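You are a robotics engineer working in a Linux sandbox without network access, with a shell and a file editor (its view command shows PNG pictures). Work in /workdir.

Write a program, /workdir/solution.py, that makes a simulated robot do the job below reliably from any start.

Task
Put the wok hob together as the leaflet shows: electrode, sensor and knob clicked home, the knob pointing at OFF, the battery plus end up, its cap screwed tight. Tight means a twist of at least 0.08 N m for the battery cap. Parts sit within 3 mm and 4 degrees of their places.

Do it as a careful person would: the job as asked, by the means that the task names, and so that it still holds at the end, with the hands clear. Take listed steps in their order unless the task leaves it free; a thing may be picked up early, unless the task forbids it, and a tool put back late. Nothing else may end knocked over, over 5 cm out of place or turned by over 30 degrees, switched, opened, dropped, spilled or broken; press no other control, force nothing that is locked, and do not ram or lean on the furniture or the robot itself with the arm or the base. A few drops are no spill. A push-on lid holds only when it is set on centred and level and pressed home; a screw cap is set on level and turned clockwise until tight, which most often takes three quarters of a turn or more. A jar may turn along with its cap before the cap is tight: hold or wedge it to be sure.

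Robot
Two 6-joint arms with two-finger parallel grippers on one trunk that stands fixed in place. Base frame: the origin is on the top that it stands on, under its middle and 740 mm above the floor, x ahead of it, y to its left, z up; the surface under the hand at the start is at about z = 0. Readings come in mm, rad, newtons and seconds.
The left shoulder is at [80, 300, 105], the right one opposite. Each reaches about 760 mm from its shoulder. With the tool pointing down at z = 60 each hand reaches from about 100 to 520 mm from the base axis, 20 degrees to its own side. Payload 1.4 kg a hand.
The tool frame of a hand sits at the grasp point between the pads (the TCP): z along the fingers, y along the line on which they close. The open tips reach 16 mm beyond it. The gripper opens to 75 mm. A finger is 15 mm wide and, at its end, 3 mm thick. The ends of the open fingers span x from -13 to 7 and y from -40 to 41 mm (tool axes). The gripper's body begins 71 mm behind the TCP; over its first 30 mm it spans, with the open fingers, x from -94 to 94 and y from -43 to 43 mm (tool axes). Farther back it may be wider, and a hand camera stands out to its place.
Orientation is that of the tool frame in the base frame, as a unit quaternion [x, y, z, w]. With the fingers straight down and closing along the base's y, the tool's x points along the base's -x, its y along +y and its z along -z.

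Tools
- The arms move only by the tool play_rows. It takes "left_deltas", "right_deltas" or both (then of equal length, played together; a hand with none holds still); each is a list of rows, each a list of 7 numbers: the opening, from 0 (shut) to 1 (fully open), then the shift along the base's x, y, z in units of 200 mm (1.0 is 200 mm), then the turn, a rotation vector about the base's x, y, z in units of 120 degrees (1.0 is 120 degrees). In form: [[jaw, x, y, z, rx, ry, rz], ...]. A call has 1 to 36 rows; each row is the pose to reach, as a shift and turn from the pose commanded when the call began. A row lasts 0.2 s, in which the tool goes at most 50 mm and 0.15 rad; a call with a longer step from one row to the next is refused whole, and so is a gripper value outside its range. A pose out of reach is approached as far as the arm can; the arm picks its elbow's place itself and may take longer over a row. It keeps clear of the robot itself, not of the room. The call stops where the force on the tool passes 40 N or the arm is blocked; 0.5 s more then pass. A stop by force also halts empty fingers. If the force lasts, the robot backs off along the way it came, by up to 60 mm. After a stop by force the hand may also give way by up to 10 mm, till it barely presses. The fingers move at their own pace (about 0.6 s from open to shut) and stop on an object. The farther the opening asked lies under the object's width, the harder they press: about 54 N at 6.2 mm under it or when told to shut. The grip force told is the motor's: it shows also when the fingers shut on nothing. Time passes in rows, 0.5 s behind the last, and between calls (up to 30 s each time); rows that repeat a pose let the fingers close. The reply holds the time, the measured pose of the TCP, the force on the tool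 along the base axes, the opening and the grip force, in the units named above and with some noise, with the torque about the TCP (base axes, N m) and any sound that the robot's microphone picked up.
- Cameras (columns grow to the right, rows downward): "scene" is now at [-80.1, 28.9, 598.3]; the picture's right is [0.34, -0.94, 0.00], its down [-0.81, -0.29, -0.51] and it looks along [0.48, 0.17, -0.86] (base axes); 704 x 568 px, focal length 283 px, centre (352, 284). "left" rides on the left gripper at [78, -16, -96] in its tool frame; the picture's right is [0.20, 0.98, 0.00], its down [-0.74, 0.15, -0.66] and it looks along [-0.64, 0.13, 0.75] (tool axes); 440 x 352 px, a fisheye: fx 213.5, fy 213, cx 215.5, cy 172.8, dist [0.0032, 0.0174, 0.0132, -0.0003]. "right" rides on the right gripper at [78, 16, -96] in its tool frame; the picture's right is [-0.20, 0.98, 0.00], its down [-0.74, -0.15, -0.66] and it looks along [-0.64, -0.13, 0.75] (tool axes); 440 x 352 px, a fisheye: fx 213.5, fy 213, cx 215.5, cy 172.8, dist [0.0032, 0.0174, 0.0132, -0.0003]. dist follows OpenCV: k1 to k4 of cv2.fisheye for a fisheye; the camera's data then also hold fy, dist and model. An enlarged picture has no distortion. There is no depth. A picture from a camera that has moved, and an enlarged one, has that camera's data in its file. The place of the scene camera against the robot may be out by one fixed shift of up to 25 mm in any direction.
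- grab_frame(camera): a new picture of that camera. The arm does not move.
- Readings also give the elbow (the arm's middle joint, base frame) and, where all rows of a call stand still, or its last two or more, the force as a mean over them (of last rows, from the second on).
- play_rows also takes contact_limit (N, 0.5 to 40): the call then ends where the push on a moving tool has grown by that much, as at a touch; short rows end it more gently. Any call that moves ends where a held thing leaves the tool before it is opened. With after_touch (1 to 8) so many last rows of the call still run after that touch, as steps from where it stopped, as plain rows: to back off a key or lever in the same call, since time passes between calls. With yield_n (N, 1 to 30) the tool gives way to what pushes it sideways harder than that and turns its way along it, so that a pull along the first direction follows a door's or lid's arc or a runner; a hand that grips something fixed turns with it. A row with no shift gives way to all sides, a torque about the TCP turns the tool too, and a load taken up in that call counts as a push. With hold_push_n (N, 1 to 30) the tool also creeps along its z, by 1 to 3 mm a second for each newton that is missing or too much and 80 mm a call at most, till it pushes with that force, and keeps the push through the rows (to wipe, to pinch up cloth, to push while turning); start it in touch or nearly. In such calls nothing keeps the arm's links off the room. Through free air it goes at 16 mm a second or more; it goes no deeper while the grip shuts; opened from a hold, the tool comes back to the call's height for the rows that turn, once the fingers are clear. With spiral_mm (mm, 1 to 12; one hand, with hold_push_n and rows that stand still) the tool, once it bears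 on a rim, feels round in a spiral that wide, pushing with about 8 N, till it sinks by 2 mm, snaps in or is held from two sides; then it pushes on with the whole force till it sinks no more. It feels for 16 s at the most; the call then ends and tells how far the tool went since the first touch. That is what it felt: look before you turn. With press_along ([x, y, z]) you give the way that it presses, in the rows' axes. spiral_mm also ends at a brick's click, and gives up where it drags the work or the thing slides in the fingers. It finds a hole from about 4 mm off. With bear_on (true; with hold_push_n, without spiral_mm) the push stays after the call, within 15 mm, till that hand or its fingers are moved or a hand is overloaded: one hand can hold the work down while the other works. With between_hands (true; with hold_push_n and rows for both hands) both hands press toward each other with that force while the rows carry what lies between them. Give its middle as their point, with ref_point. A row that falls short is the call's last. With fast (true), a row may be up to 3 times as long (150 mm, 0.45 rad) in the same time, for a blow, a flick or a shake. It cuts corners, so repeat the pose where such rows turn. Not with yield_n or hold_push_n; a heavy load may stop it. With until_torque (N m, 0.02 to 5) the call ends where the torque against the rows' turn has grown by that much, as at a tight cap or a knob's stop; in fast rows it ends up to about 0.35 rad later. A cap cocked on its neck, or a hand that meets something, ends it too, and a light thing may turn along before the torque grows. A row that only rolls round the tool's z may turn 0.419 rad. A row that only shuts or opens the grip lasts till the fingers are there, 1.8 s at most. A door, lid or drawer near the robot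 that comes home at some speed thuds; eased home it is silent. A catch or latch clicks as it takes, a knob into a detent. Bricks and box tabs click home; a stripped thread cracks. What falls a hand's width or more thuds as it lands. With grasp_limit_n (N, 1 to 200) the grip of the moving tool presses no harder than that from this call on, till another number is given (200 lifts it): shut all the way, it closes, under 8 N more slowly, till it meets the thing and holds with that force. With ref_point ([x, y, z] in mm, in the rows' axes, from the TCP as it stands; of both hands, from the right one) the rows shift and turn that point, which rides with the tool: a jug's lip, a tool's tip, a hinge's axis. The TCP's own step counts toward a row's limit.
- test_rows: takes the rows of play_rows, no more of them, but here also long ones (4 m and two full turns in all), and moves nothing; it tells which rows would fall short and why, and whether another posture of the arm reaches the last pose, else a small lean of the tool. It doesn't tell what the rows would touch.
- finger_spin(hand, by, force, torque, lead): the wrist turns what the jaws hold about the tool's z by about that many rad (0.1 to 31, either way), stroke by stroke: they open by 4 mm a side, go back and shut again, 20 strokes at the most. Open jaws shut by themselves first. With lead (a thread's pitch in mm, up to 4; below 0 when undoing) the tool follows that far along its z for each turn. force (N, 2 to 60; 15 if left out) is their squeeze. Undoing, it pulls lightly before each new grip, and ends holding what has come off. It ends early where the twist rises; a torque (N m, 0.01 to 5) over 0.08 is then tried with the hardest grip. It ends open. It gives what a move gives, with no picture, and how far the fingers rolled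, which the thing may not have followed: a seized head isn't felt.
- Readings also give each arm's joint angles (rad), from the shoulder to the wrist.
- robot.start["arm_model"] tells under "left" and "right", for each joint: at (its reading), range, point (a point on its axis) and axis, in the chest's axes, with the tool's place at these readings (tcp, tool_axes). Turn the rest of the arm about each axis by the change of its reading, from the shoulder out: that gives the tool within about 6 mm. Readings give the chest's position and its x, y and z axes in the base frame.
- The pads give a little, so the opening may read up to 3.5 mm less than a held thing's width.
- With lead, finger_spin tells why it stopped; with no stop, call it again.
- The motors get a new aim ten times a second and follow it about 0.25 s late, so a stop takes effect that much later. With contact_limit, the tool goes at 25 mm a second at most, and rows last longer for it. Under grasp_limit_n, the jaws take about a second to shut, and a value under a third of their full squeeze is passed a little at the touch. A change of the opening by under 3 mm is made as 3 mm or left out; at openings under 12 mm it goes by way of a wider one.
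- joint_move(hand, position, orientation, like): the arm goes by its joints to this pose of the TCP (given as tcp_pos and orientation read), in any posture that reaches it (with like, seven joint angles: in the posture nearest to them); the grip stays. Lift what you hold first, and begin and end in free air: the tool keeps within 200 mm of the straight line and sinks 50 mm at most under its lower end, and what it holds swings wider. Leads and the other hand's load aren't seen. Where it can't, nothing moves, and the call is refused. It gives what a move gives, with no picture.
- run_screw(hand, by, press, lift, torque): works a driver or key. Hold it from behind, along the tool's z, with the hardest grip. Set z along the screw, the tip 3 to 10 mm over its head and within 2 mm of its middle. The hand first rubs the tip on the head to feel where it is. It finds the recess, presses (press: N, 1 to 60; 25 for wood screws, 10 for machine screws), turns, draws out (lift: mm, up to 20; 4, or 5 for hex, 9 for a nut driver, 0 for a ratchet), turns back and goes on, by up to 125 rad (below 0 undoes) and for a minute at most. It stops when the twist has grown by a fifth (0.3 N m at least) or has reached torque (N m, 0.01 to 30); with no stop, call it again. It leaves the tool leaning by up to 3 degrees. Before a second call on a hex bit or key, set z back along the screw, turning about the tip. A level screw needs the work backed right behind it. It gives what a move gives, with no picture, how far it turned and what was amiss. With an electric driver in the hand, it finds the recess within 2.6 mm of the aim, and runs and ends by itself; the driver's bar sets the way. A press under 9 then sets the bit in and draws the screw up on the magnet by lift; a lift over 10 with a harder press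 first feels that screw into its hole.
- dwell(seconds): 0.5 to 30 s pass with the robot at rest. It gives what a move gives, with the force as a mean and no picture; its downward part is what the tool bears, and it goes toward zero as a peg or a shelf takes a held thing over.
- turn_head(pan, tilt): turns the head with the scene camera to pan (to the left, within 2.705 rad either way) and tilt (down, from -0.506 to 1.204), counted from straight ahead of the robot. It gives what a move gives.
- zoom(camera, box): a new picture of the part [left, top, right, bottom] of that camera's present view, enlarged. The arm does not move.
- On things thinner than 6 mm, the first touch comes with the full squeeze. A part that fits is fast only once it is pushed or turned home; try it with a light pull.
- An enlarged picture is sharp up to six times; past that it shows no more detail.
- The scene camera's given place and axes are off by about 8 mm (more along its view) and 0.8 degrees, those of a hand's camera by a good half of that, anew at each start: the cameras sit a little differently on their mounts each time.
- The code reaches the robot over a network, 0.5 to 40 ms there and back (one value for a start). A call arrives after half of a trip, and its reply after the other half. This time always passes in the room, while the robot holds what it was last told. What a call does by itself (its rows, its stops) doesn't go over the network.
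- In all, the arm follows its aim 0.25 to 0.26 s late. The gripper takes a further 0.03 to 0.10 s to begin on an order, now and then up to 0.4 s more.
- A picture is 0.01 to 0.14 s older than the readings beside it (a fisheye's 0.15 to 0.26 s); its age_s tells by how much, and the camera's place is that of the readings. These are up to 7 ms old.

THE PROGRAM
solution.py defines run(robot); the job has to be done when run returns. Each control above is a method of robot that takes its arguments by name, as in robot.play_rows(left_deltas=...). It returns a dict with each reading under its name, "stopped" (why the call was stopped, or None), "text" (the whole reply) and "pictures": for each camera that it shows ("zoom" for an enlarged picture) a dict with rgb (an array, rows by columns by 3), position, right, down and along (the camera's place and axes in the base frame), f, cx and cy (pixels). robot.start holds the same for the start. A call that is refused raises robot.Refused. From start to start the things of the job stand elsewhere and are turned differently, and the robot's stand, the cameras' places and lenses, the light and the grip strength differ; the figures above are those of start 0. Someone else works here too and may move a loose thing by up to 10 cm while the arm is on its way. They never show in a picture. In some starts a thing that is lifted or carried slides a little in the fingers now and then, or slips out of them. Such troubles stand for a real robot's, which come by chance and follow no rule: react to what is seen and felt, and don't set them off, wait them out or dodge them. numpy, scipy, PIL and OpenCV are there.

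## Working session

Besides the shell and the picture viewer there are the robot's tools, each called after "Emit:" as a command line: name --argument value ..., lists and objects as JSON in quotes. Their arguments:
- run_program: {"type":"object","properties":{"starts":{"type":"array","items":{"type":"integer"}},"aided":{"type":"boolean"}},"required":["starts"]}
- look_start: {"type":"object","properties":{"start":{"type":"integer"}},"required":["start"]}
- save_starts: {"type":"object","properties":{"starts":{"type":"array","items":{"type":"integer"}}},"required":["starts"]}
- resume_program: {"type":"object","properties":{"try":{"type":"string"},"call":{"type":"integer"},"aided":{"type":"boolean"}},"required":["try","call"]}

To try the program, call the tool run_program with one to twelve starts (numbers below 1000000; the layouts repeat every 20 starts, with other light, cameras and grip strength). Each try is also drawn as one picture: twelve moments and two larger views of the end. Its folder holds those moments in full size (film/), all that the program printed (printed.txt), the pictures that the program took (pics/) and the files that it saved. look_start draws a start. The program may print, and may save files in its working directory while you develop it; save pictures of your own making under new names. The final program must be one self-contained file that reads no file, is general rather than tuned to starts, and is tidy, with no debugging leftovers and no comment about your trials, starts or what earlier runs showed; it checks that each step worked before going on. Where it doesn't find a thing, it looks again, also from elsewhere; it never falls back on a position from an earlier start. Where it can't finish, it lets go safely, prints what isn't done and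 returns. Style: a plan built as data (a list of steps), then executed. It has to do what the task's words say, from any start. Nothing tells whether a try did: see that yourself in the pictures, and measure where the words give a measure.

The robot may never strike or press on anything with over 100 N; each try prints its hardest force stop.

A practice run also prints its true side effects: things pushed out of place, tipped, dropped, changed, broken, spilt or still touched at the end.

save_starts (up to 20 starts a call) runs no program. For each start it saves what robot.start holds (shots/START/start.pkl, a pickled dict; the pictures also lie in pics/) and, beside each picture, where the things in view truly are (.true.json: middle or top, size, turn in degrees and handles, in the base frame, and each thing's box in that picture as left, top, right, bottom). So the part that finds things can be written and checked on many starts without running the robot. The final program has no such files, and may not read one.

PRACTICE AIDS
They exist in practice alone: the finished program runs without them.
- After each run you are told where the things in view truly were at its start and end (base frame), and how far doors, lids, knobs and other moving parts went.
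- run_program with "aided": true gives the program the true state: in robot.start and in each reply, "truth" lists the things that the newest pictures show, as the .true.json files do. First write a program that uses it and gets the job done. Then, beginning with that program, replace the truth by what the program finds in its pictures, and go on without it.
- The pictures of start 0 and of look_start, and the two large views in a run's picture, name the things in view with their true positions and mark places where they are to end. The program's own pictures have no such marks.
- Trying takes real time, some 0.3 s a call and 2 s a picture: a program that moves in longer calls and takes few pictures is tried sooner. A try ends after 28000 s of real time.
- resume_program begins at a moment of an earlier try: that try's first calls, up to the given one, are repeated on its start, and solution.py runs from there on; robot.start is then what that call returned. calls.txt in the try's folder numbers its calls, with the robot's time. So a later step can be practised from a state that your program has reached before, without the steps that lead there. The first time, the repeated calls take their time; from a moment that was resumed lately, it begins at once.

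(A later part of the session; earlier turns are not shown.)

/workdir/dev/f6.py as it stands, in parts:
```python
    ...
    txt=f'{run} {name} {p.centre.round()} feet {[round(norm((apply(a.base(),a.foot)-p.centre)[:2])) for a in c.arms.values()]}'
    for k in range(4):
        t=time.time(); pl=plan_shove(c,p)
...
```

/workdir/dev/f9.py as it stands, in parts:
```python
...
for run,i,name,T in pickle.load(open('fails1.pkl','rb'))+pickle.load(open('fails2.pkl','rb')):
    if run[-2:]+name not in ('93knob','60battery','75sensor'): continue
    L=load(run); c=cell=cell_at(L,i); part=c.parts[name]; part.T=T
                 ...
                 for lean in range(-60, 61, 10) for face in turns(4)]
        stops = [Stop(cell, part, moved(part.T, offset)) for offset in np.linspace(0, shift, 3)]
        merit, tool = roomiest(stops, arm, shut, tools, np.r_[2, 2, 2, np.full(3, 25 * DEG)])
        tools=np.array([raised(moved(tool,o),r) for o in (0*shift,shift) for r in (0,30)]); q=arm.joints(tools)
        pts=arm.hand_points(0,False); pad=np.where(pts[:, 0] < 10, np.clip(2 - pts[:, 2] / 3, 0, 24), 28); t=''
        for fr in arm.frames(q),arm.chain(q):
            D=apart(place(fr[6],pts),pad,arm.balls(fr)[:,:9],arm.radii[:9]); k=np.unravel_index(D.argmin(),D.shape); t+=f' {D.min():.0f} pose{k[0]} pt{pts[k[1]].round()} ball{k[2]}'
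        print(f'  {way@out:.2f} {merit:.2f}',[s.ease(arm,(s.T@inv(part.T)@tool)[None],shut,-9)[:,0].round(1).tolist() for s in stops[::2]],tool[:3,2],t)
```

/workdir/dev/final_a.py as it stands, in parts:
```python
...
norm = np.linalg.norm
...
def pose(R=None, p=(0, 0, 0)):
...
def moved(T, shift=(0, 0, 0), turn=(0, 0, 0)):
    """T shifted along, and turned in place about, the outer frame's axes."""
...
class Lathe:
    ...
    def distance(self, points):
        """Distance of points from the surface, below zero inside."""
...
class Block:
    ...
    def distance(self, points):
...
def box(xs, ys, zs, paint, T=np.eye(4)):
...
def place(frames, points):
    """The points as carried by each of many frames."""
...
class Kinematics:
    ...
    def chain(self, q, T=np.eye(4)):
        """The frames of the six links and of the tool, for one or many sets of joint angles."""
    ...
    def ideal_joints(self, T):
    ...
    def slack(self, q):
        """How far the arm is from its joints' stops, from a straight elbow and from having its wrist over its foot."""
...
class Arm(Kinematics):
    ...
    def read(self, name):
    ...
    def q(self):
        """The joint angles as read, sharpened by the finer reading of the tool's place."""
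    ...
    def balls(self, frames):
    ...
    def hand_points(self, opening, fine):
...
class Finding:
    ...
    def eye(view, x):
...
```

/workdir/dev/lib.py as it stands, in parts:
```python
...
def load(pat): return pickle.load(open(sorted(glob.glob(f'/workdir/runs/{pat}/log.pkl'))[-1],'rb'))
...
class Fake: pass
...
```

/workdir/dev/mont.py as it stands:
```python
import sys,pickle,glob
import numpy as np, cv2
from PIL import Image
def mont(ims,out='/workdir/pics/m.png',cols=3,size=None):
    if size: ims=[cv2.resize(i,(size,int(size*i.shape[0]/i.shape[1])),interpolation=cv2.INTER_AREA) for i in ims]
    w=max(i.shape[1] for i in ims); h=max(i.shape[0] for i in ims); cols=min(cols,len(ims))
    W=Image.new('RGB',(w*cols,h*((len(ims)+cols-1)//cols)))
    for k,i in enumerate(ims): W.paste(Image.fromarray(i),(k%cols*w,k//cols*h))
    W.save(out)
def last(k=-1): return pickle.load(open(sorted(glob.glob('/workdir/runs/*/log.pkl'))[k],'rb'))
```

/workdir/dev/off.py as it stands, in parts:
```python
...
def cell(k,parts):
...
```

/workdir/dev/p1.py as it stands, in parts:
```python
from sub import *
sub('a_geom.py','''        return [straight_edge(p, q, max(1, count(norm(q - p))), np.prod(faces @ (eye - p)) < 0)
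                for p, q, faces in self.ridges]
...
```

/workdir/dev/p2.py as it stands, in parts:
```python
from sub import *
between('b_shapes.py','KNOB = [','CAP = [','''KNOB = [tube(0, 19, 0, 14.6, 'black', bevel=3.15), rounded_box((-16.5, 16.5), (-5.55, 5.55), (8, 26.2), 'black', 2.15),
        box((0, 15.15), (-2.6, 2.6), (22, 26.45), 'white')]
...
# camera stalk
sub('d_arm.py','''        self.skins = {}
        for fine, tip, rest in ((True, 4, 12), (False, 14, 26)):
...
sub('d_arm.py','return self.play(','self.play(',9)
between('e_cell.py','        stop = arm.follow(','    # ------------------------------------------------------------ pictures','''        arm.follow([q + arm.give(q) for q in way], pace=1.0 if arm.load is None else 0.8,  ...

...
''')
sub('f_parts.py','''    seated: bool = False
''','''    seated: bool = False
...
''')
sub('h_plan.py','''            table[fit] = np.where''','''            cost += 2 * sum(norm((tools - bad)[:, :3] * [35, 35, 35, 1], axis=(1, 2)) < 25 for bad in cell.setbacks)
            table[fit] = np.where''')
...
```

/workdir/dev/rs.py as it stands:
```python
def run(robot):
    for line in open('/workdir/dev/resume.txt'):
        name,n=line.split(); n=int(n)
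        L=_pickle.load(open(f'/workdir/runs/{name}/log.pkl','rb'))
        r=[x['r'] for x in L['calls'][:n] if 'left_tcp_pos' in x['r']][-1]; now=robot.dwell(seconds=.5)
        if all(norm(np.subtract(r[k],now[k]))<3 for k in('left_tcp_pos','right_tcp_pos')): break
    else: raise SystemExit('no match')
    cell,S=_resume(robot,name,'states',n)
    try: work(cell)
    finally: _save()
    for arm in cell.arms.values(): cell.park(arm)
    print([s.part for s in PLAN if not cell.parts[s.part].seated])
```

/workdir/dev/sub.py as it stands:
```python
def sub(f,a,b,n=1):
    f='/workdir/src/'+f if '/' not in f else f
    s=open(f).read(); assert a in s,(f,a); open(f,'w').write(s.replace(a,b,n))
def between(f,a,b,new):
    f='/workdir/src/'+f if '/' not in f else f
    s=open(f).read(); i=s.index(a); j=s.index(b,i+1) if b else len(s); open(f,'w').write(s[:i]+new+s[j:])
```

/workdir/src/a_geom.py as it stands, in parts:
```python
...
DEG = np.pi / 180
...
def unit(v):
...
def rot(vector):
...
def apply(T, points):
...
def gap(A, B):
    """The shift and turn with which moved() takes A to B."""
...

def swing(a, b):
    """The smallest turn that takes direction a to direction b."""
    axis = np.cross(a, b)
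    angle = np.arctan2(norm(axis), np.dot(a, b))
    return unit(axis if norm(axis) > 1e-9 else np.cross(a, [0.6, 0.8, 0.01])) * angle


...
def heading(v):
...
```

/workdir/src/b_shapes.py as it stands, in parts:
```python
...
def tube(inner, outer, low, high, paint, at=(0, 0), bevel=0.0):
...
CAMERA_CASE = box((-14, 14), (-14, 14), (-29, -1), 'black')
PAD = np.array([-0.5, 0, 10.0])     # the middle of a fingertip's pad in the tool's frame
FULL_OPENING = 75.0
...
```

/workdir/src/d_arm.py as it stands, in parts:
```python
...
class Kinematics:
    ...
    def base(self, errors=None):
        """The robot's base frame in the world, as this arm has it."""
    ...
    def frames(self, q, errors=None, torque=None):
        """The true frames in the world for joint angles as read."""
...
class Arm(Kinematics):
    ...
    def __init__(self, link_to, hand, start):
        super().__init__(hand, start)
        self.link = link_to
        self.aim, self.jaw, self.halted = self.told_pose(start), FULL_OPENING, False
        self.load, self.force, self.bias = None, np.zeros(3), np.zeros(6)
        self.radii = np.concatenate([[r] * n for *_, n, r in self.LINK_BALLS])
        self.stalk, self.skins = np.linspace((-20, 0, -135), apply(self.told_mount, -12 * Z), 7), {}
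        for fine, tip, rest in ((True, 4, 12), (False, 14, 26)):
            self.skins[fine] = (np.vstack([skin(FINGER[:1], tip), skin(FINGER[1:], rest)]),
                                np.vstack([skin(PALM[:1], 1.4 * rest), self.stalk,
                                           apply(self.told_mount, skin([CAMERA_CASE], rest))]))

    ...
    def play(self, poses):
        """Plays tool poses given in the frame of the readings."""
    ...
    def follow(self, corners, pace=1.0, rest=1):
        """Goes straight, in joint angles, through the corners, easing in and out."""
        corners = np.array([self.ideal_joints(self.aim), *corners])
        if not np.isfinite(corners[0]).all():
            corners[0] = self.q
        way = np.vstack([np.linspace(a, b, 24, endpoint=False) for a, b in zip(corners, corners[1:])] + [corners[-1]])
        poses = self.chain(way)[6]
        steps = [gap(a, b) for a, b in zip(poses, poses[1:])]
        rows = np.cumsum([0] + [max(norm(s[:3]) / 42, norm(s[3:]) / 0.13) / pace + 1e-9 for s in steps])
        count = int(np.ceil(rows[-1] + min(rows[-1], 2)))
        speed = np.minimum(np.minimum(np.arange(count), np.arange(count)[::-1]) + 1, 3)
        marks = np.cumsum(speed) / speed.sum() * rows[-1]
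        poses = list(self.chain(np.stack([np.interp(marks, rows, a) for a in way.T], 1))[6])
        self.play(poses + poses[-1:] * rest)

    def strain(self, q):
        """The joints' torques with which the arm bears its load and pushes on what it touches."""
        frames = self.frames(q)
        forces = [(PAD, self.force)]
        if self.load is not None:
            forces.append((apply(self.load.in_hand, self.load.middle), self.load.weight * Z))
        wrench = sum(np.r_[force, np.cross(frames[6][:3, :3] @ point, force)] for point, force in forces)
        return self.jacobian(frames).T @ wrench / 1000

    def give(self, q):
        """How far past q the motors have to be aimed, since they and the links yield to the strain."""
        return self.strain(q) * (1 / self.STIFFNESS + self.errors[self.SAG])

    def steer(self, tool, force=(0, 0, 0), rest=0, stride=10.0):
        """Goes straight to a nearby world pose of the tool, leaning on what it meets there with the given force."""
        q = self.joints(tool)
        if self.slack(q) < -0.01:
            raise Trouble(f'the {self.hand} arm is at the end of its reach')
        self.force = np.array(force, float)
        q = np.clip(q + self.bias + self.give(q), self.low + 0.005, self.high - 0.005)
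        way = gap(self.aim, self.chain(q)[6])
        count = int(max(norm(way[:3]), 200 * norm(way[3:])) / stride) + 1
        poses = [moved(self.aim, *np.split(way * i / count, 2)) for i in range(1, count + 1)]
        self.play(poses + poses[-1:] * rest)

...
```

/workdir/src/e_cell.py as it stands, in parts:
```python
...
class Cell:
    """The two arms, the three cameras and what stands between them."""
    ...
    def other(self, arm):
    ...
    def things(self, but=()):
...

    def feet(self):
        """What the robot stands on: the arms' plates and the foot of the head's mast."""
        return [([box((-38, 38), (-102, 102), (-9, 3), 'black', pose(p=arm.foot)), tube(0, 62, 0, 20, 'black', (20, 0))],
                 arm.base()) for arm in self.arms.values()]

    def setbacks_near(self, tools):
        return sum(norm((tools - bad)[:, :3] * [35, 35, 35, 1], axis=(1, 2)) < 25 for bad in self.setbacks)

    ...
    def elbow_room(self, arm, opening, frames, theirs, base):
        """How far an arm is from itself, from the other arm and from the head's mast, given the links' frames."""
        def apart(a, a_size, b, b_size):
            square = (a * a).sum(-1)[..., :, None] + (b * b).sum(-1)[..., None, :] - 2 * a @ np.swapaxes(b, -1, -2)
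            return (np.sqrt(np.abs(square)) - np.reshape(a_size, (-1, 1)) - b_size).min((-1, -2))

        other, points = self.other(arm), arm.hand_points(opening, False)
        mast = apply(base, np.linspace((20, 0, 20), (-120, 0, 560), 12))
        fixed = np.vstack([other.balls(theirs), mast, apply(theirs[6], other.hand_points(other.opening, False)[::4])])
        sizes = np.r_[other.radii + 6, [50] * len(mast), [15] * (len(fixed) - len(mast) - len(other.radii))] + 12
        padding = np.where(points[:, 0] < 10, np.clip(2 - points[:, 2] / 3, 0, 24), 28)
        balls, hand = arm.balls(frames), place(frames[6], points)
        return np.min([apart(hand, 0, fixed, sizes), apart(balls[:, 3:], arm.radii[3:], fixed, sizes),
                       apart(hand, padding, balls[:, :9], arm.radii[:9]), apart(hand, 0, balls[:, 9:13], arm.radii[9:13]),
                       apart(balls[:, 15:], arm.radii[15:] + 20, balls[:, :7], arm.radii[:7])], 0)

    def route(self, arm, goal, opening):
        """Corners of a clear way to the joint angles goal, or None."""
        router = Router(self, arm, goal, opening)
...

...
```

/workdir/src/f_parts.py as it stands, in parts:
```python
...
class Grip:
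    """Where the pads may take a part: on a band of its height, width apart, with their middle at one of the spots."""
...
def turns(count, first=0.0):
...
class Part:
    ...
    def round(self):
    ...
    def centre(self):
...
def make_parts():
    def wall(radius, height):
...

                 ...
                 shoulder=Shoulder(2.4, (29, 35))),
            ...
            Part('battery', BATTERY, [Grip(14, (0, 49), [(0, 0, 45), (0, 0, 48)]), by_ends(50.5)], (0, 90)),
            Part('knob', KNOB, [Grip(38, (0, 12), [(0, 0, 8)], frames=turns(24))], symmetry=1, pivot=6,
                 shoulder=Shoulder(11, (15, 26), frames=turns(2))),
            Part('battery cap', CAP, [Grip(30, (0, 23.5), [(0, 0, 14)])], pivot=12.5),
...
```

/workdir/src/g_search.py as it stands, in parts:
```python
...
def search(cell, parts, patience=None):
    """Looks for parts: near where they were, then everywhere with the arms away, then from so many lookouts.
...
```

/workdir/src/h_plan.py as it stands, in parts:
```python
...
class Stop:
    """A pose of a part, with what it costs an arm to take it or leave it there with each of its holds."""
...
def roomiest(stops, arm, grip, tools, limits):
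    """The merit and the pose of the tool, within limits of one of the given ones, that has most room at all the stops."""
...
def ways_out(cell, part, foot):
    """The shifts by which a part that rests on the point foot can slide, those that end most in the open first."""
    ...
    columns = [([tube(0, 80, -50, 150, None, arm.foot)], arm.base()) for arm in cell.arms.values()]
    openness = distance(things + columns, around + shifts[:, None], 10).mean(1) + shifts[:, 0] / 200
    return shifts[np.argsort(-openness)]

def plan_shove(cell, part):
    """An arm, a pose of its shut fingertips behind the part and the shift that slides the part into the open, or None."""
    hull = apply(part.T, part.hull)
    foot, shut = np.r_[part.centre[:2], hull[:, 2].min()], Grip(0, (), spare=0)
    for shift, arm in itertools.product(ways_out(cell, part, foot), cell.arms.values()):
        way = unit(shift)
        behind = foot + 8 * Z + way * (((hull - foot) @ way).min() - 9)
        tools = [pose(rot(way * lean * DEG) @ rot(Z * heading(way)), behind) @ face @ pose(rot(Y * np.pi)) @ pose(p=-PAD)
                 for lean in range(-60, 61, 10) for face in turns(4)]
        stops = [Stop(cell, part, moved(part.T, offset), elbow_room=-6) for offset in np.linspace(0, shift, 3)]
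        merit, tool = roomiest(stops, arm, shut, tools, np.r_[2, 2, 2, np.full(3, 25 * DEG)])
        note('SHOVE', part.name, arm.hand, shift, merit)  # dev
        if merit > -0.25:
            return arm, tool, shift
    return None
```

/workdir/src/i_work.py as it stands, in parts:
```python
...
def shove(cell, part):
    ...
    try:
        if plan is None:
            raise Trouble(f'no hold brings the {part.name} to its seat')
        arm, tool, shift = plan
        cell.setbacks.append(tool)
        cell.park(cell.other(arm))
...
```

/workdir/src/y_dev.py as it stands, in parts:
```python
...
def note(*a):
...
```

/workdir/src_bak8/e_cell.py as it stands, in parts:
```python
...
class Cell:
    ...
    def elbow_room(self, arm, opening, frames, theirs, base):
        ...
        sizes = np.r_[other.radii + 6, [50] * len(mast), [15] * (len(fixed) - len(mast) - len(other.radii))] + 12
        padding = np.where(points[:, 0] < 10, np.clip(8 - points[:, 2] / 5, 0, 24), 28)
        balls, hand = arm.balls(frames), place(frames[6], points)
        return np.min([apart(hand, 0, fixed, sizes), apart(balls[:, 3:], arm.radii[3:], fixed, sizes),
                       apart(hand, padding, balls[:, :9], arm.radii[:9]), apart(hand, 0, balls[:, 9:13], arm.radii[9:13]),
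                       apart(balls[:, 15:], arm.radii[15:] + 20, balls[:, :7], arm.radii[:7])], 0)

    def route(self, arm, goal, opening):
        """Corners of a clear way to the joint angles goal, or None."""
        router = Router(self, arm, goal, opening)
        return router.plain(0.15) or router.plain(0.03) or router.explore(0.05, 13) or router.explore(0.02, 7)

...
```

```bash
cd /workdir/dev; cat > f8.py <<'EOF'
from lib import *
L=load('027_start13'); r=Fake(); r.start=L['start']; c=Cell(r); arm=c.arms['left']
res=pickle.load(open('/workdir/runs/027_start13/probe.pkl','rb')); rows=[]
plate=[([box((-38,38),(-102,102),(-20,20),None)],pose(p=arm.foot))]
def terms(q,op):
    fr=arm.chain(q[None]); out=[]
    for o in (op,75):
        pts=arm.hand_points(o,True); H=place(fr[6],pts)[0]; B=arm.balls(fr)[0]
        D=(norm(H[:,None]-B[:9],axis=2)-arm.radii[:9]); cam=pts[:,0]>=10; tip=~cam&(pts[:,2]>-16); fin=~cam&~tip&(pts[:,2]>-66); palm=~cam&~tip&~fin
        out+=[D[s].min() for s in (tip,fin)]+[distance(plate,H,99).min()]
    return out+[D[palm].min(),D[cam].min()]
for tools,op,txt in res:
    m=re.search(r'short: row ([\d, ]+) \(',txt)
    if not m or 'shoulder' in txt: continue
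    k=int(m[1].split(',')[0])-1
    t=terms(arm.ideal_joints(tools[k]),op)
    if t[-1]>8: rows.append([op,tools[k][2,3]]+t)
rows.sort(key=lambda r:min(r[2:4]+r[-2:]))
print('op z tip fin plate tip75 fin75 plate75 palm cam')
for r in rows[::2]+rows[-5:]: print(np.round(r).astype(int))
print(np.round(terms(np.array([1.26,.27,2.27,1.37,1.48,-1.33]),0)),np.round(terms(np.array([1.24,.22,2.23,1.35,1.48,-1.28]),0)))
EOF
python3 f8.py
```

```text
op z tip fin plate tip75 fin75 plate75 palm cam
[ 45  45 -18   0   0 -10   1  -6  12  32]
[  0  47 -11  -5  12  -1   0   2   4  26]
[ 45  15 -10  -2  -1  -4  -2   7  10  40]
[ 45  16  -7  -4  -9   0  -1 -10   3  17]
[ 0 46 -6  5 13 -5  3 15 18 16]
[45 47 -6  6 19 -9  3 24 19 49]
[  0  16  -4  15   7 -12   7  -6  28  34]
[ 0 15 -1 17  9 -6  5  6 24 53]
[ 0 45  1 10 14 -2  0  2 18 53]
[ 0 15  2 23 10  1 15  3 38 26]
[ 45  16   2  18 -10   9  21 -16  36  19]
[45 17  3 11 13 -7  1  7  9 36]
[ 0 47 10  6 25  5  1 28  4 30]
[ 0 46  4 11 14  2 23 16 25 11]
[ 0 14  5 27  3  9 34 -4 58 20]
[ 0 17 36 36 47  5  2 17  5 83]
[45 17 17 17 28  3  3 15  5 73]
[ 0 46  6 15 18 -2  5 29 20 26]
[ 0 18 55 44 54 18  6 26  7 89]
[ 0 16  8 26 10 19 32  2 44 17]
[ 0 46  8 15 12 -9  5  9 24 35]
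[  0  17  18  24  22 -10  -1   3   8  25]
[ 45  16   9  15  13  -3   1   1   8 104]
[  0  16  26  34  25 -10   0   0   8  70]
[ 45  46   8  18  24  -6   5  32  23 110]
[  0  15   9  28  14 -12   6   7  31  72]
[  0  15  17  27  27 -10  -6   8   9  93]
[ 0 16 20 29 31 -1  3  7  9 42]
[  0  48  54  38  49  18   2  18  10 113]
[  0  17  18  28  24 -10  -1   4  10  42]
[45 48 20 11 24 11  5 20 10 55]
[ 0 46 32 27 43 12  4 34 11 63]
[  0  16  19  32  27 -13  -2   6  12  89]
[ 0 46 37 32 39  0  2 17 13 36]
[  0  47  46  38  46   9   4  23  13 103]
[ 0 18 44 44 37 28 34  7 39 15]
[45 47 15 17 22  1  3 29 16 94]
[ 0 16 44 55 34 19 35  5 56 18]
[ 0 16 43 49 28  8 13  5 20 96]
[ 0 16 33 44 26  2 11  2 22 94]
[  0  46  29  38  25  -5   5  30  24 105]
[ 0 18 63 58 25 28 24  4 26 62]
[ 0 14 32 45 23 -1 14  3 37 66]
[45 16 33 45 15 31 41  6 57 42]
[ 0 18 66 61 28 35 36  3 39 34]
[ 0 45 44 50 30 23 26 38 41 58]
[ 0 15 49 64 30 28 39  9 56 79]
[45 45 40 58 21 30 49 28 73 64]
[ 0 45 44 50 30 23 26 38 41 58]
[ 0 46 44 50 29 39 43 32 54 45]
[ 0 15 49 64 30 28 39  9 56 79]
[ 0 45 57 72 30 29 47 29 69 70]
[ 43.  59.   2.  15.  30.  18.  48. 108.] [ 62.  74.  11.  31.  43.  17.  57. 111.]
```

```bash
cd /workdir/dev; cat > ed.py <<'EOF'
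from sub import *
between('e_cell.py','''    def feet(self):''','''    def setbacks_near''','''    def feet(self):
        return [(arm.footing, arm.base()) for arm in self.arms.values()]

''')
sub('d_arm.py','''        self.stalk, self.skins =''','''        self.footing = [box((-38, 38), (-102, 102), (-20, 20), 'black', pose(p=self.foot)), MAST_FOOT]
        self.stalk, self.skins =''')
sub('b_shapes.py','''PAD = np.array(''','''MAST_FOOT = tube(0, 62, -20, 20, 'black', (20, 0))
PAD = np.array(''')
between('e_cell.py','''        padding = np.where(''','''    def route(''','''        padding = np.where(points[:, 0] < 10, np.clip(8 - points[:, 2] / 5, 0, 24), 28)
        scant = np.where(points[:, 0] < 10, np.clip(3 - points[:, 2] / 5, 0, 10), 28)
        balls, hand = arm.balls(frames), place(frames[6], points)
        return np.min([apart(hand, 0, fixed, sizes), apart(balls[:, 3:], arm.radii[3:], fixed, sizes),
                       distance([(arm.footing + other.footing[:1], base)], hand, 50).min(1) - 6,
                       apart(hand, scant, balls[:, :3], arm.radii[:3]), apart(hand, padding, balls[:, 3:9], arm.radii[3:9]),
                       apart(hand, 0, balls[:, 9:13], arm.radii[9:13]),
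                       apart(balls[:, 15:], arm.radii[15:] + 20, balls[:, :7], arm.radii[:7])], 0)

''')
sub('h_plan.py',"elbow_room=-6","elbow_room=2")
EOF
python3 ed.py
sed -i "s/^    for k in range(4):/    if plan_carry(c,p,st.stop(c)): print(txt,'DIRECT',out[-1][2],p.squeezes,[round(o[-1],2) for o in out[-5:] if o[0]=='squeeze'],flush=True); continue\n    for k in range(4):/" f6.py
export OMP_NUM_THREADS=1 OPENBLAS_NUM_THREADS=1
(python3 f6.py fails1.pkl > o1 2>&1 &  python3 f6.py fails2.pkl > o2 2>&1; wait); cat o1 o2 | sed 's/np.float64//g; s/np.int64//g; s/array//g' | sed -E 's/([0-9]\.[0-9][0-9])[0-9]+/\1/g'
```

```text
025_start99 crown cover [-240. -380.    8.] feet [653, 96] | ('right', ([24.15,  6.47,  0.  ]), (-0.11)) z[-0.15  0.47 -0.87] 21s route True OK 16.0 sq0
025_start99 battery cap [-244.  239.   13.] feet [63, 575] | ('left', ([ -0., -25.,   0.]), (-0.15)) z[-0.63  0.24 -0.74] 84s route True OK 13.5 sq1
025_start73 knob [-236.  117.   13.] feet [79, 547] | ('left', ([14.24, 53.13,  0.  ]), (-0.09)) z[-0.46  0.19 -0.87] 100s route True OK 16.5 sq1
024_start60 battery [-239. -441.   25.] feet [618, 77] DIRECT 15.64 1 [(-1.74), (-0.71), (-0.29)]
026_start93 knob [-244.  151.   13.] feet [56, 580] NOSHOVE
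025_start80 battery [-249. -440.   25.] feet [615, 67] | ('right', ([ 12.5 , -21.65,   0.  ]), (-0.24)) z[-0.58 -0.46 -0.68] 77s route True OK 17.5 sq0
025_start79 battery cap [-235.  292.   13.] feet [67, 628] DIRECT 15.40 1 [(-0.39), (-2.18)]
025_start80 knob [-254.  186.   14.] feet [70, 620] | ('left', ([ 27.5 , -47.63,   0.  ]), (-0.22)) z[-0.42 -0.48 -0.77] 39s route True OK 8.0 sq0
025_start78 battery [-244. -424.   25.] feet [600, 72] | ('right', ([ 27.5 , -47.63,   0.  ]), (-0.10)) z[-0.4  -0.56 -0.72] 42s route True OK 13.3 sq0
025_start75 sensor [-265. -316.    6.] feet [642, 72] | ('right', ([ -6.47, -24.15,   0.  ]), (0.00)) z[-0.62  0.13 -0.77] 91s route True | ('right', ([ 0., 25.,  0.]), (-0.11)) z[-0.14  0.42 -0.9 ] 95s route True NOSHOVE
025_start74 knob [-243.  192.   13.] feet [80, 625] DIRECT 16.59 1 [(-0.21), (-2.2)]
024_start66 knob [-242.  192.   14.] feet [74, 626] DIRECT 17.58 1 [(-2.2), (-0.36), (-2.23)]
```

```bash
cd /workdir/dev; python3 - <<'EOF'
s=open('f9.py').read()
s=s.replace("('93knob','60battery','75sensor')","('93knob',)").replace("np.clip(2 - pts[:, 2] / 3, 0, 24)","np.clip(3 - pts[:, 2] / 5, 0, 10)").replace("moved(part.T, offset))","moved(part.T, offset),elbow_room=2)")
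s=s.replace("for fr in arm.frames(q),arm.chain(q):","for fr,base in (arm.frames(q),arm.base()),(arm.chain(q),np.eye(4)):\n            t+=f' plate {distance([(arm.footing,base)],place(fr[6],pts),50).min()-6:.0f}'")
s=s.replace("        print(f'  {way","        fr=arm.frames(q); H=place(fr[6],pts); D=np.minimum(distance(c.things([part]),H,40),H[...,2]); D[:,pts[:,2]>-15]=99; k=np.unravel_index(D.argmin(),D.shape); t+=f' | hand {D.min():.0f} {pts[k[1]].round()} {H[k].round()} slack {arm.slack(q).min():.2f} {q[0].round(1)}'\n        print(f'  {way")
open('f9.py','w').write(s)
EOF
python3 f9.py
```

```text
026_start93 knob [-243.6   150.9    -0.11] [-296.87  167.78   -4.34]
  0.54 -0.65 [[1.0, 0.3, -0.5], [1.0, -0.0, -0.3]] [-0.66 -0.2  -0.72]  plate -2 -5 pose0 pt[  7.  48. -66.] ball2 plate 8 2 pose0 pt[  7.  48. -66.] ball2 | hand 4 [ 86. -31. -88.] [-142.   91.   70.] slack 0.16 [-0.5  0.1  2.5  1.3  1.7  1.2]
  0.46 -3.69 [[-3.3, 0.5, -3.0], [1.0, 1.0, -3.2]] [ 0.2   0.32 -0.93]  plate -10 -43 pose2 pt[  71.    1. -107.] ball3 plate -9 -46 pose2 pt[  71.    1. -107.] ball2 | hand 26 [-24.  -6. -15.] [-243.  118.   26.] slack 0.27 [ 1.4 -0.4  2.6  1.1  1.8  0.3]
  0.30 -0.31 [[1.0, 0.2, 0.0], [1.0, 0.2, -0.2]] [-0.66 -0.23 -0.72]  plate 5 -0 pose2 pt[  7.  48. -66.] ball2 plate 16 7 pose2 pt[  7.  48. -66.] ball2 | hand 5 [ 86. -31. -88.] [-143.   93.   76.] slack 0.16 [-0.5  0.2  2.4  1.3  1.7  1.2]
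  0.21 -1.57 [[-1.1, -1.1, -1.1], [-1.1, -0.1, -1.2]] [-0.43  0.37 -0.82]  plate -7 -16 pose2 pt[-27.  48. -66.] ball2 plate 5 -8 pose0 pt[-60.  48. -76.] ball2 | hand 18 [-27. -48. -76.] [-155.  113.   90.] slack 0.10 [ 0.5 -0.2  2.5  1.3  1.7  1.9]
  -0.05 -0.59 [[0.0, -0.0, -0.5], [1.0, -0.2, -0.5]] [-0.53  0.21 -0.82]  plate -4 -6 pose2 pt[-27. -48. -76.] ball2 plate 4 1 pose2 pt[-27. -48. -76.] ball2 | hand 12 [  7.  48. -97.] [-150.  110.   67.] slack 0.16 [ 0.8 -0.1  2.5  1.2  1.3 -1.4]
```

```bash
cd /workdir/dev; cat > ed.py <<'EOF'
from sub import *
between('h_plan.py','def plan_shove(',None,'''def plan_shove(cell, part):
    """An arm, a pose of its shut fingertips behind the part and the shift that slides the part into the open, or None."""
    hull, shut, best = apply(part.T, part.hull), Grip(0, (), spare=0), (-0.45, None)
    foot = np.r_[part.centre[:2], hull[:, 2].min()]
    for shift in ways_out(cell, part, foot):
        way = unit(shift)
        behind = foot + 8 * Z + way * (((hull - foot) @ way).min() - 9)
        tools = [pose(rot(way * lean * DEG) @ rot(Z * heading(way)), behind) @ face @ pose(rot(Y * np.pi)) @ pose(p=-PAD)
                 for lean in range(-60, 61, 10) for face in turns(4)]
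        stops = [Stop(cell, part, moved(part.T, offset), elbow_room=2) for offset in np.linspace(0, shift, 3)]
        for arm in cell.arms.values():
            merit, tool = roomiest(stops, arm, shut, tools, np.r_[2, 2, 2, np.full(3, 30 * DEG)])
            note('SHOVE', part.name, arm.hand, shift, merit)  # dev
            best = max(best, (merit, (arm, tool, shift)), key=first)
        if best[0] > -0.15:
            break
    return best[1]


''')
sub('d_arm.py','''        self.play(poses + poses[-1:] * rest)

    def strain''','''        try:
            self.play(poses + poses[-1:] * rest)
        except Trouble:
            self.back_off(poses)
            raise

    def back_off(self, poses):
        """After a halt among these poses, goes back a little the way it came."""
        reached = np.argmin([norm(gap(T, self.aim) * np.repeat([1, 200], 3)) for T in poses])
        back = poses[:reached][:-4:-1]
        if back:
            with suppress(Trouble):
                self.play(straight(self.aim, back[0], 20) + back[1:])

    def strain''')
between('d_arm.py','''        way = gap(self.aim, self.chain(q)[6])''','''        self.play(poses + poses[-1:] * rest)

    def correct''','''        poses = straight(self.aim, self.chain(q)[6], stride)
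''')
sub('a_geom.py','''def swing(a, b):''','''def straight(A, B, stride):
    """Poses that lead from A to B, at most stride mm apart; a radian counts as 200 mm."""
    way = gap(A, B)
    count = int(max(norm(way[:3]), 200 * norm(way[3:])) / stride) + 1
    return [moved(A, *np.split(way * i / count, 2)) for i in range(1, count + 1)]


def swing(a, b):''')
sub('i_work.py','''        if plan is None:
            raise''','''        if plan is None:
            cell.setbacks.append(part.T)
            part.attempts += 2
            raise''')
EOF
python3 ed.py; sed -i 's/^    for arm in cell.arms.values(): cell.park(arm)/    for arm in cell.arms.values():\n        with suppress(Trouble): cell.park(arm)/' rs.py; ./mk.sh rs.py
```

```text
(no output)
```

Emit:
resume_program --try "026_start93" --call 766

```text
start 93: the program ran to its end; ended at 926 s after 96 calls; force stops 0; side effects: none; picture: runs/030_start93/film.png
truly, at the start (base frame, mm): burner head middle [464.0, -75.0, 32.0], turned -90.0 degrees; flame ring middle [464.0, -208.0, 19.0], turned -90.0 degrees; ring cover middle [336.0, -208.0, 19.0], turned -90.0 degrees; inner flame crown middle [369.0, -40.0, 23.0], turned 75.0 degrees; inner flame cover middle [257.0, -67.0, 20.0], turned -162.0 degrees; wok stand middle [408.0, 401.0, 49.0], turned -179.0 degrees; knob collar middle [262.0, 390.0, 17.0], turned -90.0 degrees; hob battery middle [188.0, -274.0, 25.0], turned 158.0 degrees; spark electrode middle [206.0, -130.0, 6.0], turned -24.0 degrees; flame sensor middle [182.0, -191.0, 7.0], turned -61.0 degrees; hob knob middle [186.0, 274.0, 13.0], turned 53.0 degrees; battery cap middle [197.0, 440.0, 13.0], turned -167.0 degrees; orange t-shirt middle [368.0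, -378.0, 36.0], its own corners (two of the hem, then the upper outer ends) [[372.0, -457.0, 5.0], [364.0, -385.0, 5.0], [466.0, -329.0, 5.0], [291.0, -433.0, 5.0]], the middle of its top edge [391.0, -294.0, 9.0], 21% lying open; washing basket middle [377.0, -381.0, 40.0], turned 0.0 degrees; wok hob case middle [372.0, 130.0, 53.0], turned -90.0 degrees; wok hob work board middle [372.0, 130.0, 13.0], turned -90.0 degrees
truly, at the end (base frame, mm): burner head middle [407.0, 130.0, 100.0], turned -82.0 degrees; flame ring middle [408.0, 130.0, 105.0], turned -12.0 degrees; ring cover middle [408.0, 130.0, 113.0], turned -97.0 degrees; inner flame crown middle [407.0, 130.0, 121.0], turned 128.0 degrees; inner flame cover middle [408.0, 130.0, 133.0], turned -134.0 degrees; wok stand middle [408.0, 401.0, 49.0], turned -179.0 degrees; knob collar middle [272.0, 55.0, 77.0], turned -176.0 degrees; hob battery middle [272.0, 204.0, 67.0], turned -178.0 degrees; spark electrode middle [361.0, 174.0, 97.0], turned -169.0 degrees; flame sensor middle [361.0, 86.0, 98.0], turned -58.0 degrees; hob knob middle [126.0, 263.0, 13.0], turned 36.0 degrees; battery cap middle [197.0, 440.0, 13.0], turned -167.0 degrees; orange t-shirt middle [368.0, -378.0, 36.0], its own corners (two of the hem, then the upper outer ends) [[372.0, -457.0, 5.0], [364.0, -385.0, 5.0], [466.0, -329.0, 5.0], [291.0, -433.0, 5.0]], the middle of its top edge [391.0, -294.0, 9.0], 21% lying open; washing basket middle [377.0, -381.0, 40.0], turned 0.0 degrees; gas rail leaflet middle [641.0, 365.0, 133.0], turned -90.0 degrees; wok hob case middle [372.0, 130.0, 53.0], turned -90.0 degrees
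knob: no hold brings the knob to its seat
knob: no hold brings the knob to its seat
knob: no hold brings the knob to its seat
['knob', 'battery cap', 'wok stand']
```

```bash
cd /workdir/dev; grep -v "SHOVE knob right\|SHOVE.* -[1-9]\.[0-9]*$\|SHOVE.* -0\.[7-9][0-9]$" ../runs/030_start93/notes.txt | cut -c1-200 | head -70
```

```text
[3s c1 v0] STATE
[4s c2 v1] HOB 0.93 [ 0.05 -0.03  0.   -0.   -0.    0.02]
[9s c8 v7] found knob 0 1.10 [-243.62  150.88   13.48] 0.44 true None
[16s c8 v7] squeeze left 38 -1.17
[16s c8 v7] squeeze right 38 -2.14
[47s c8 v7] SHOVE knob left [ 14.24 -53.13   0.  ] -0.69
[87s c8 v7] SHOVE knob left [  6.47 -24.15   0.  ] -0.54
[93s c8 v7] SHOVE knob left [ -0. -25.   0.] -0.38
[104s c8 v7] SHOVE knob left [ 6.47 24.15  0.  ] -0.60
[109s c8 v7] SHOVE knob left [ 0. 25.  0.] -0.65
[133s c11 v9] measure knob [7, 8] 0.77 [108.  58.] [146.4  62.4] x [ 0.05  0.19 -0.08] [-0.06  0.25  0.44] cam [-0.07 -1.19 -0.9 ]
[134s c11 v9] measure knob [7, 8] 0.57 [57. 38.] [117.  41.] x [-0.05  0.01  0.54] [0.38 0.45 3.73] cam [-0.21 -1.13 -0.9 ]
[136s c13 v9] settle 1 [-0.42  1.26 -0.04] [ 0.28  0.09 -0.31]
[137s c14 v9] settle 0 [1.98 0.74 0.38] [ 0.36 -0.5  -0.07]
[139s c16 v9] settle 1 [0.55 0.2  0.75] [-0.02 -0.15 -0.12]
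[140s c17 v9] STATE
[141s c18 v10] HOB 0.94 [ 0.04 -0.02  0.   -0.   -0.    0.02]
[146s c24 v16] found knob 0 1.04 [-243.63  128.13   13.47] 0.33 true None
[153s c24 v16] squeeze left 38 -0.94
[154s c24 v16] squeeze right 38 -1.91
[235s c24 v16] SHOVE knob left [14.24 53.13  0.  ] -0.45
[245s c24 v16] SHOVE knob left [ 6.47 24.15  0.  ] -0.50
[255s c24 v16] SHOVE knob left [ 0. 25.  0.] -0.27
[284s c28 v18] measure knob [16, 17] 0.85 [147.  94.] [174.  102.4] x [ 0.05 -0.11  0.31] [ 0.1  -0.3  -0.44] cam [ 0.61 -0.41 -0.11]
[284s c28 v18] measure knob [16, 17] 0.63 [62. 55.] [113.4  64. ] x [-0.3  -0.23  0.93] [-0.34  1.   -1.26] cam [ 0.29 -0.03 -0.01]
[287s c31 v18] settle 2 [-0.66  0.6   0.81] [-0.06  0.14  0.18]
[290s c34 v18] settle 2 [ 1.11 -1.68  0.84] [-0.38  0.03  0.4 ]
[293s c38 v18] settle 4 [ 2.11 -5.22  0.79] [-1.17 -0.43  0.3 ]
[294s c39 v18] STATE
[294s c40 v19] HOB 0.93 [ 0.01 -0.01  0.    0.   -0.    0.05]
[321s c62 v40] found knob 0 1.09 [-246.2   155.76   13.91] 0.71 true None
[328s c62 v40] squeeze left 38 -1.47
[329s c62 v40] squeeze right 38 -2.53
[400s c62 v40] SHOVE knob left [  6.47 -24.15   0.  ] -0.65
[411s c62 v40] SHOVE knob left [ -0. -25.   0.] -0.64
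[421s c62 v40] TROUBLE no hold brings the knob to its seat
[421s c62 v40] STATE
[439s c63 v41] HOB 0.93 [ 0.05 -0.02  0.   -0.   -0.    0.02]
[445s c69 v47] found knob 0 1.04 [-246.2   155.77   13.91] 0.77 true None
[452s c69 v47] squeeze left 38 -1.47
[452s c69 v47] squeeze right 38 -2.63
[535s c69 v47] SHOVE knob left [ -0. -25.   0.] -0.34
[569s c72 v49] measure knob [47, 48] 0.65 [77. 48.] [131.2  52.2] x [ 0.24  0.19 -0.06] [-0.18  0.07 -3.99] cam [-0.02 -0.76 -1.05]
[569s c72 v49] measure knob [47, 48] 0.64 [71. 50.] [128.4  53. ] x [ 0.02 -1.22 -0.52] [-0.27  0.07 -2.57] cam [ 0.2  -0.89 -1.08]
[569s c72 v49] measure knob [47, 48] 0.55 [61. 28.] [116.  38.] x [-0.07  0.37 -0.16] [ 0.99  3.28 -3.  ] cam [-0.77 -0.67 -1.56]
[572s c74 v49] settle 1 [-0.44  1.72  0.69] [ 0.24 -0.02 -0.19]
[573s c75 v49] settle 0 [-0.2  -0.34  0.77] [-0.04 -0.28 -0.  ]
[574s c76 v49] settle 0 [-1.04  0.06  0.51] [-0.36 -0.21  0.01]
[575s c77 v49] STATE
[576s c78 v50] HOB 0.93 [ 0.04 -0.03  0.   -0.   -0.    0.02]
[583s c84 v56] found knob 0 1.07 [-246.18  133.48   13.49] 0.48 true None
[590s c84 v56] squeeze left 38 -1.39
[590s c84 v56] squeeze right 38 -2.26
[679s c84 v56] SHOVE knob left [ 6.47 24.15  0.  ] -0.65
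[689s c84 v56] SHOVE knob left [ 0. 25.  0.] -0.48
[691s c84 v56] TROUBLE no hold brings the knob to its seat
[691s c84 v56] STATE
[711s c85 v57] HOB 0.93 [ 0.04 -0.02  0.   -0.   -0.    0.03]
[718s c91 v63] found knob 0 1.05 [-246.17  133.47   13.49] 0.49 true None
[726s c91 v63] squeeze left 38 -1.08
[726s c91 v63] squeeze right 38 -2.31
[795s c91 v63] SHOVE knob left [ -0. -25.   0.] -0.69
[822s c91 v63] SHOVE knob left [ 0. 25.  0.] -0.56
[824s c91 v63] TROUBLE no hold brings the knob to its seat
[824s c91 v63] STATE
[844s c92 v64] HOB 0.93 [ 0.04 -0.03  0.   -0.   -0.    0.02]
[846s c94 v66] wall in calls 198.31 cpu 641.63
```

```bash
cd /workdir/dev; cat > ed.py <<'EOF'
from sub import *
sub('e_cell.py',"sizes = np.r_[other.radii + 6, [50]","sizes = np.r_[other.radii[:3] - 6, other.radii[3:] + 6, [50]")
sub('e_cell.py'," * len(mast), [15] * (len(fixed) - len(mast) - len(other.radii))] + 12"," * len(mast), [15] * len(their_hand)] + 12")
sub('e_cell.py',"        fixed = np.vstack([other.balls(theirs), mast, apply(theirs[6], other.hand_points(other.opening, False)[::4])])\n","        their_hand = apply(theirs[6], other.hand_points(other.opening, False)[::4])\n        fixed = np.vstack([other.balls(theirs), mast, their_hand])\n")
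sub('f_parts.py',"[Grip(38, (0, 12), [(0, 0, 8)], frames=turns(24))], symmetry=1, pivot=6,\n                 shoulder","[Grip(38, (0, 12), [(0, 0, 8)], frames=turns(24)),\n                                Grip(11, (15, 26), [(0, 0, 23)], frames=turns(2), cost=3)], symmetry=1, pivot=6,\n                 shoulder")
between('h_plan.py','''    openness = distance(''','''def plan_shove''','''    gain = (distance(things + columns, around + shifts[:, None], 10) - distance(things + columns, around, 10)).mean(1)
    return shifts[np.argsort(-gain)[:(gain > 0).sum()]]


''')
EOF
python3 ed.py
python3 - <<'EOF'
from lib import *
L=load('030_start93'); f=pickle.load(open('fails1.pkl','rb')); pickle.dump(f+[('026_start93',246,'knob',L['views'][16]['parts']['knob'])],open('fails1.pkl','wb'))
EOF
sed -i "s/'DIRECT',out\[-1\]\[2\]/'DIRECT',out[-1][2:]/" f6.py
export OMP_NUM_THREADS=1 OPENBLAS_NUM_THREADS=1
(python3 f6.py fails1.pkl > o1 2>&1 &  python3 f6.py fails2.pkl > o2 2>&1; wait); cat o1 o2 | sed 's/np.float64//g; s/np.int64//g; s/array//g' | sed -E 's/([0-9]\.[0-9][0-9])[0-9]+/\1/g'
```

```text
025_start99 crown cover [-240. -380.    8.] feet [653, 96] | ('right', ([ -0., -25.,   0.]), (0.86)) z[-0.63 -0.13 -0.77] 24s route True OK 15.8 sq1
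025_start99 battery cap [-244.  239.   13.] feet [63, 575] DIRECT ((14.83), [('R', -36, 30, 4.5, [-105.0, 0.0, 72.0]), ('L', 7, 30, 0.6, '')]) 1 [(-0.28), (-0.62), (-0.09)]
025_start73 knob [-236.  117.   13.] feet [79, 547] DIRECT ((17.37), [('R', 45, 38, 7.4, [-235.0, -25.0, 0.0]), ('R', 15, 38, 1.1, '')]) 1 [(-1.0), (-1.55), (-0.57), (-0.55)]
024_start60 battery [-239. -441.   25.] feet [618, 77] DIRECT ((14.36), [('L', 61, 14, 3.7, [-235.0, -225.0, 0.0]), ('L', 23, 14, 0.9, '')]) 1 [(-0.55), (0.05), (-0.29)]
026_start93 knob [-244.  151.   13.] feet [56, 580] | ('right', ([ 6.47, 24.15,  0.  ]), (-0.76)) z[-0.65 -0.21 -0.73] 71s route True NOSHOVE
026_start93 knob [-244.  128.   13.] feet [66, 558] DIRECT ((20.45), [('R', 50, 11, 10.1, [-105.0, 0.0, 72.0]), ('L', 15, 38, 1.1, '')]) 1 [(-1.12), (-2.34), (-1.34), (-0.52)]
025_start80 battery [-249. -440.   25.] feet [615, 67] | ('right', ([-14.24,  53.13,   0.  ]), (-1.03)) z[-0.56 -0.47 -0.68] 92s route True OK 17.5 sq0
025_start79 battery cap [-235.  292.   13.] feet [67, 628] DIRECT ((15.40), [('L', -36, 30, 6.3, [-125.0, 200.0, 12.0]), ('L', 7, 30, 0.6, '')]) 1 [(-0.39), (-1.38)]
025_start80 knob [-254.  186.   14.] feet [70, 620] | ('right', ([ 14.24, -53.13,   0.  ]), (-2.38)) z[-0.57 -0.27 -0.78] 59s route True OK 14.1 sq1
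025_start78 battery [-244. -424.   25.] feet [600, 72] | ('right', ([ 17.68, -17.68,   0.  ]), (0.28)) z[-0.53 -0.43 -0.73] 63s route True OK 13.0 sq1
025_start75 sensor [-265. -316.    6.] feet [642, 72] | ('right', ([ -6.47, -24.15,   0.  ]), (-0.02)) z[-0.69 -0.04 -0.72] 71s route True | ('right', ([17.68, 17.68,  0.  ]), (-1.30)) z[-0.72 -0.11 -0.69] 65s route True NOSHOVE
025_start74 knob [-243.  192.   13.] feet [80, 625] DIRECT ((16.59), [('L', -35, 38, 5.3, [-105.0, 0.0, 72.0]), ('L', 15, 38, 1.1, '')]) 1 [(-0.21), (-1.33), (-1.49)]
024_start66 knob [-242.  192.   14.] feet [74, 626] DIRECT ((17.14), [('L', -35, 11, 6.5, [-100.0, 200.0, 12.0]), ('L', 15, 38, 1.1, '')]) 1 [(-0.36), (0.08), (-1.45), (-2.95)]
```

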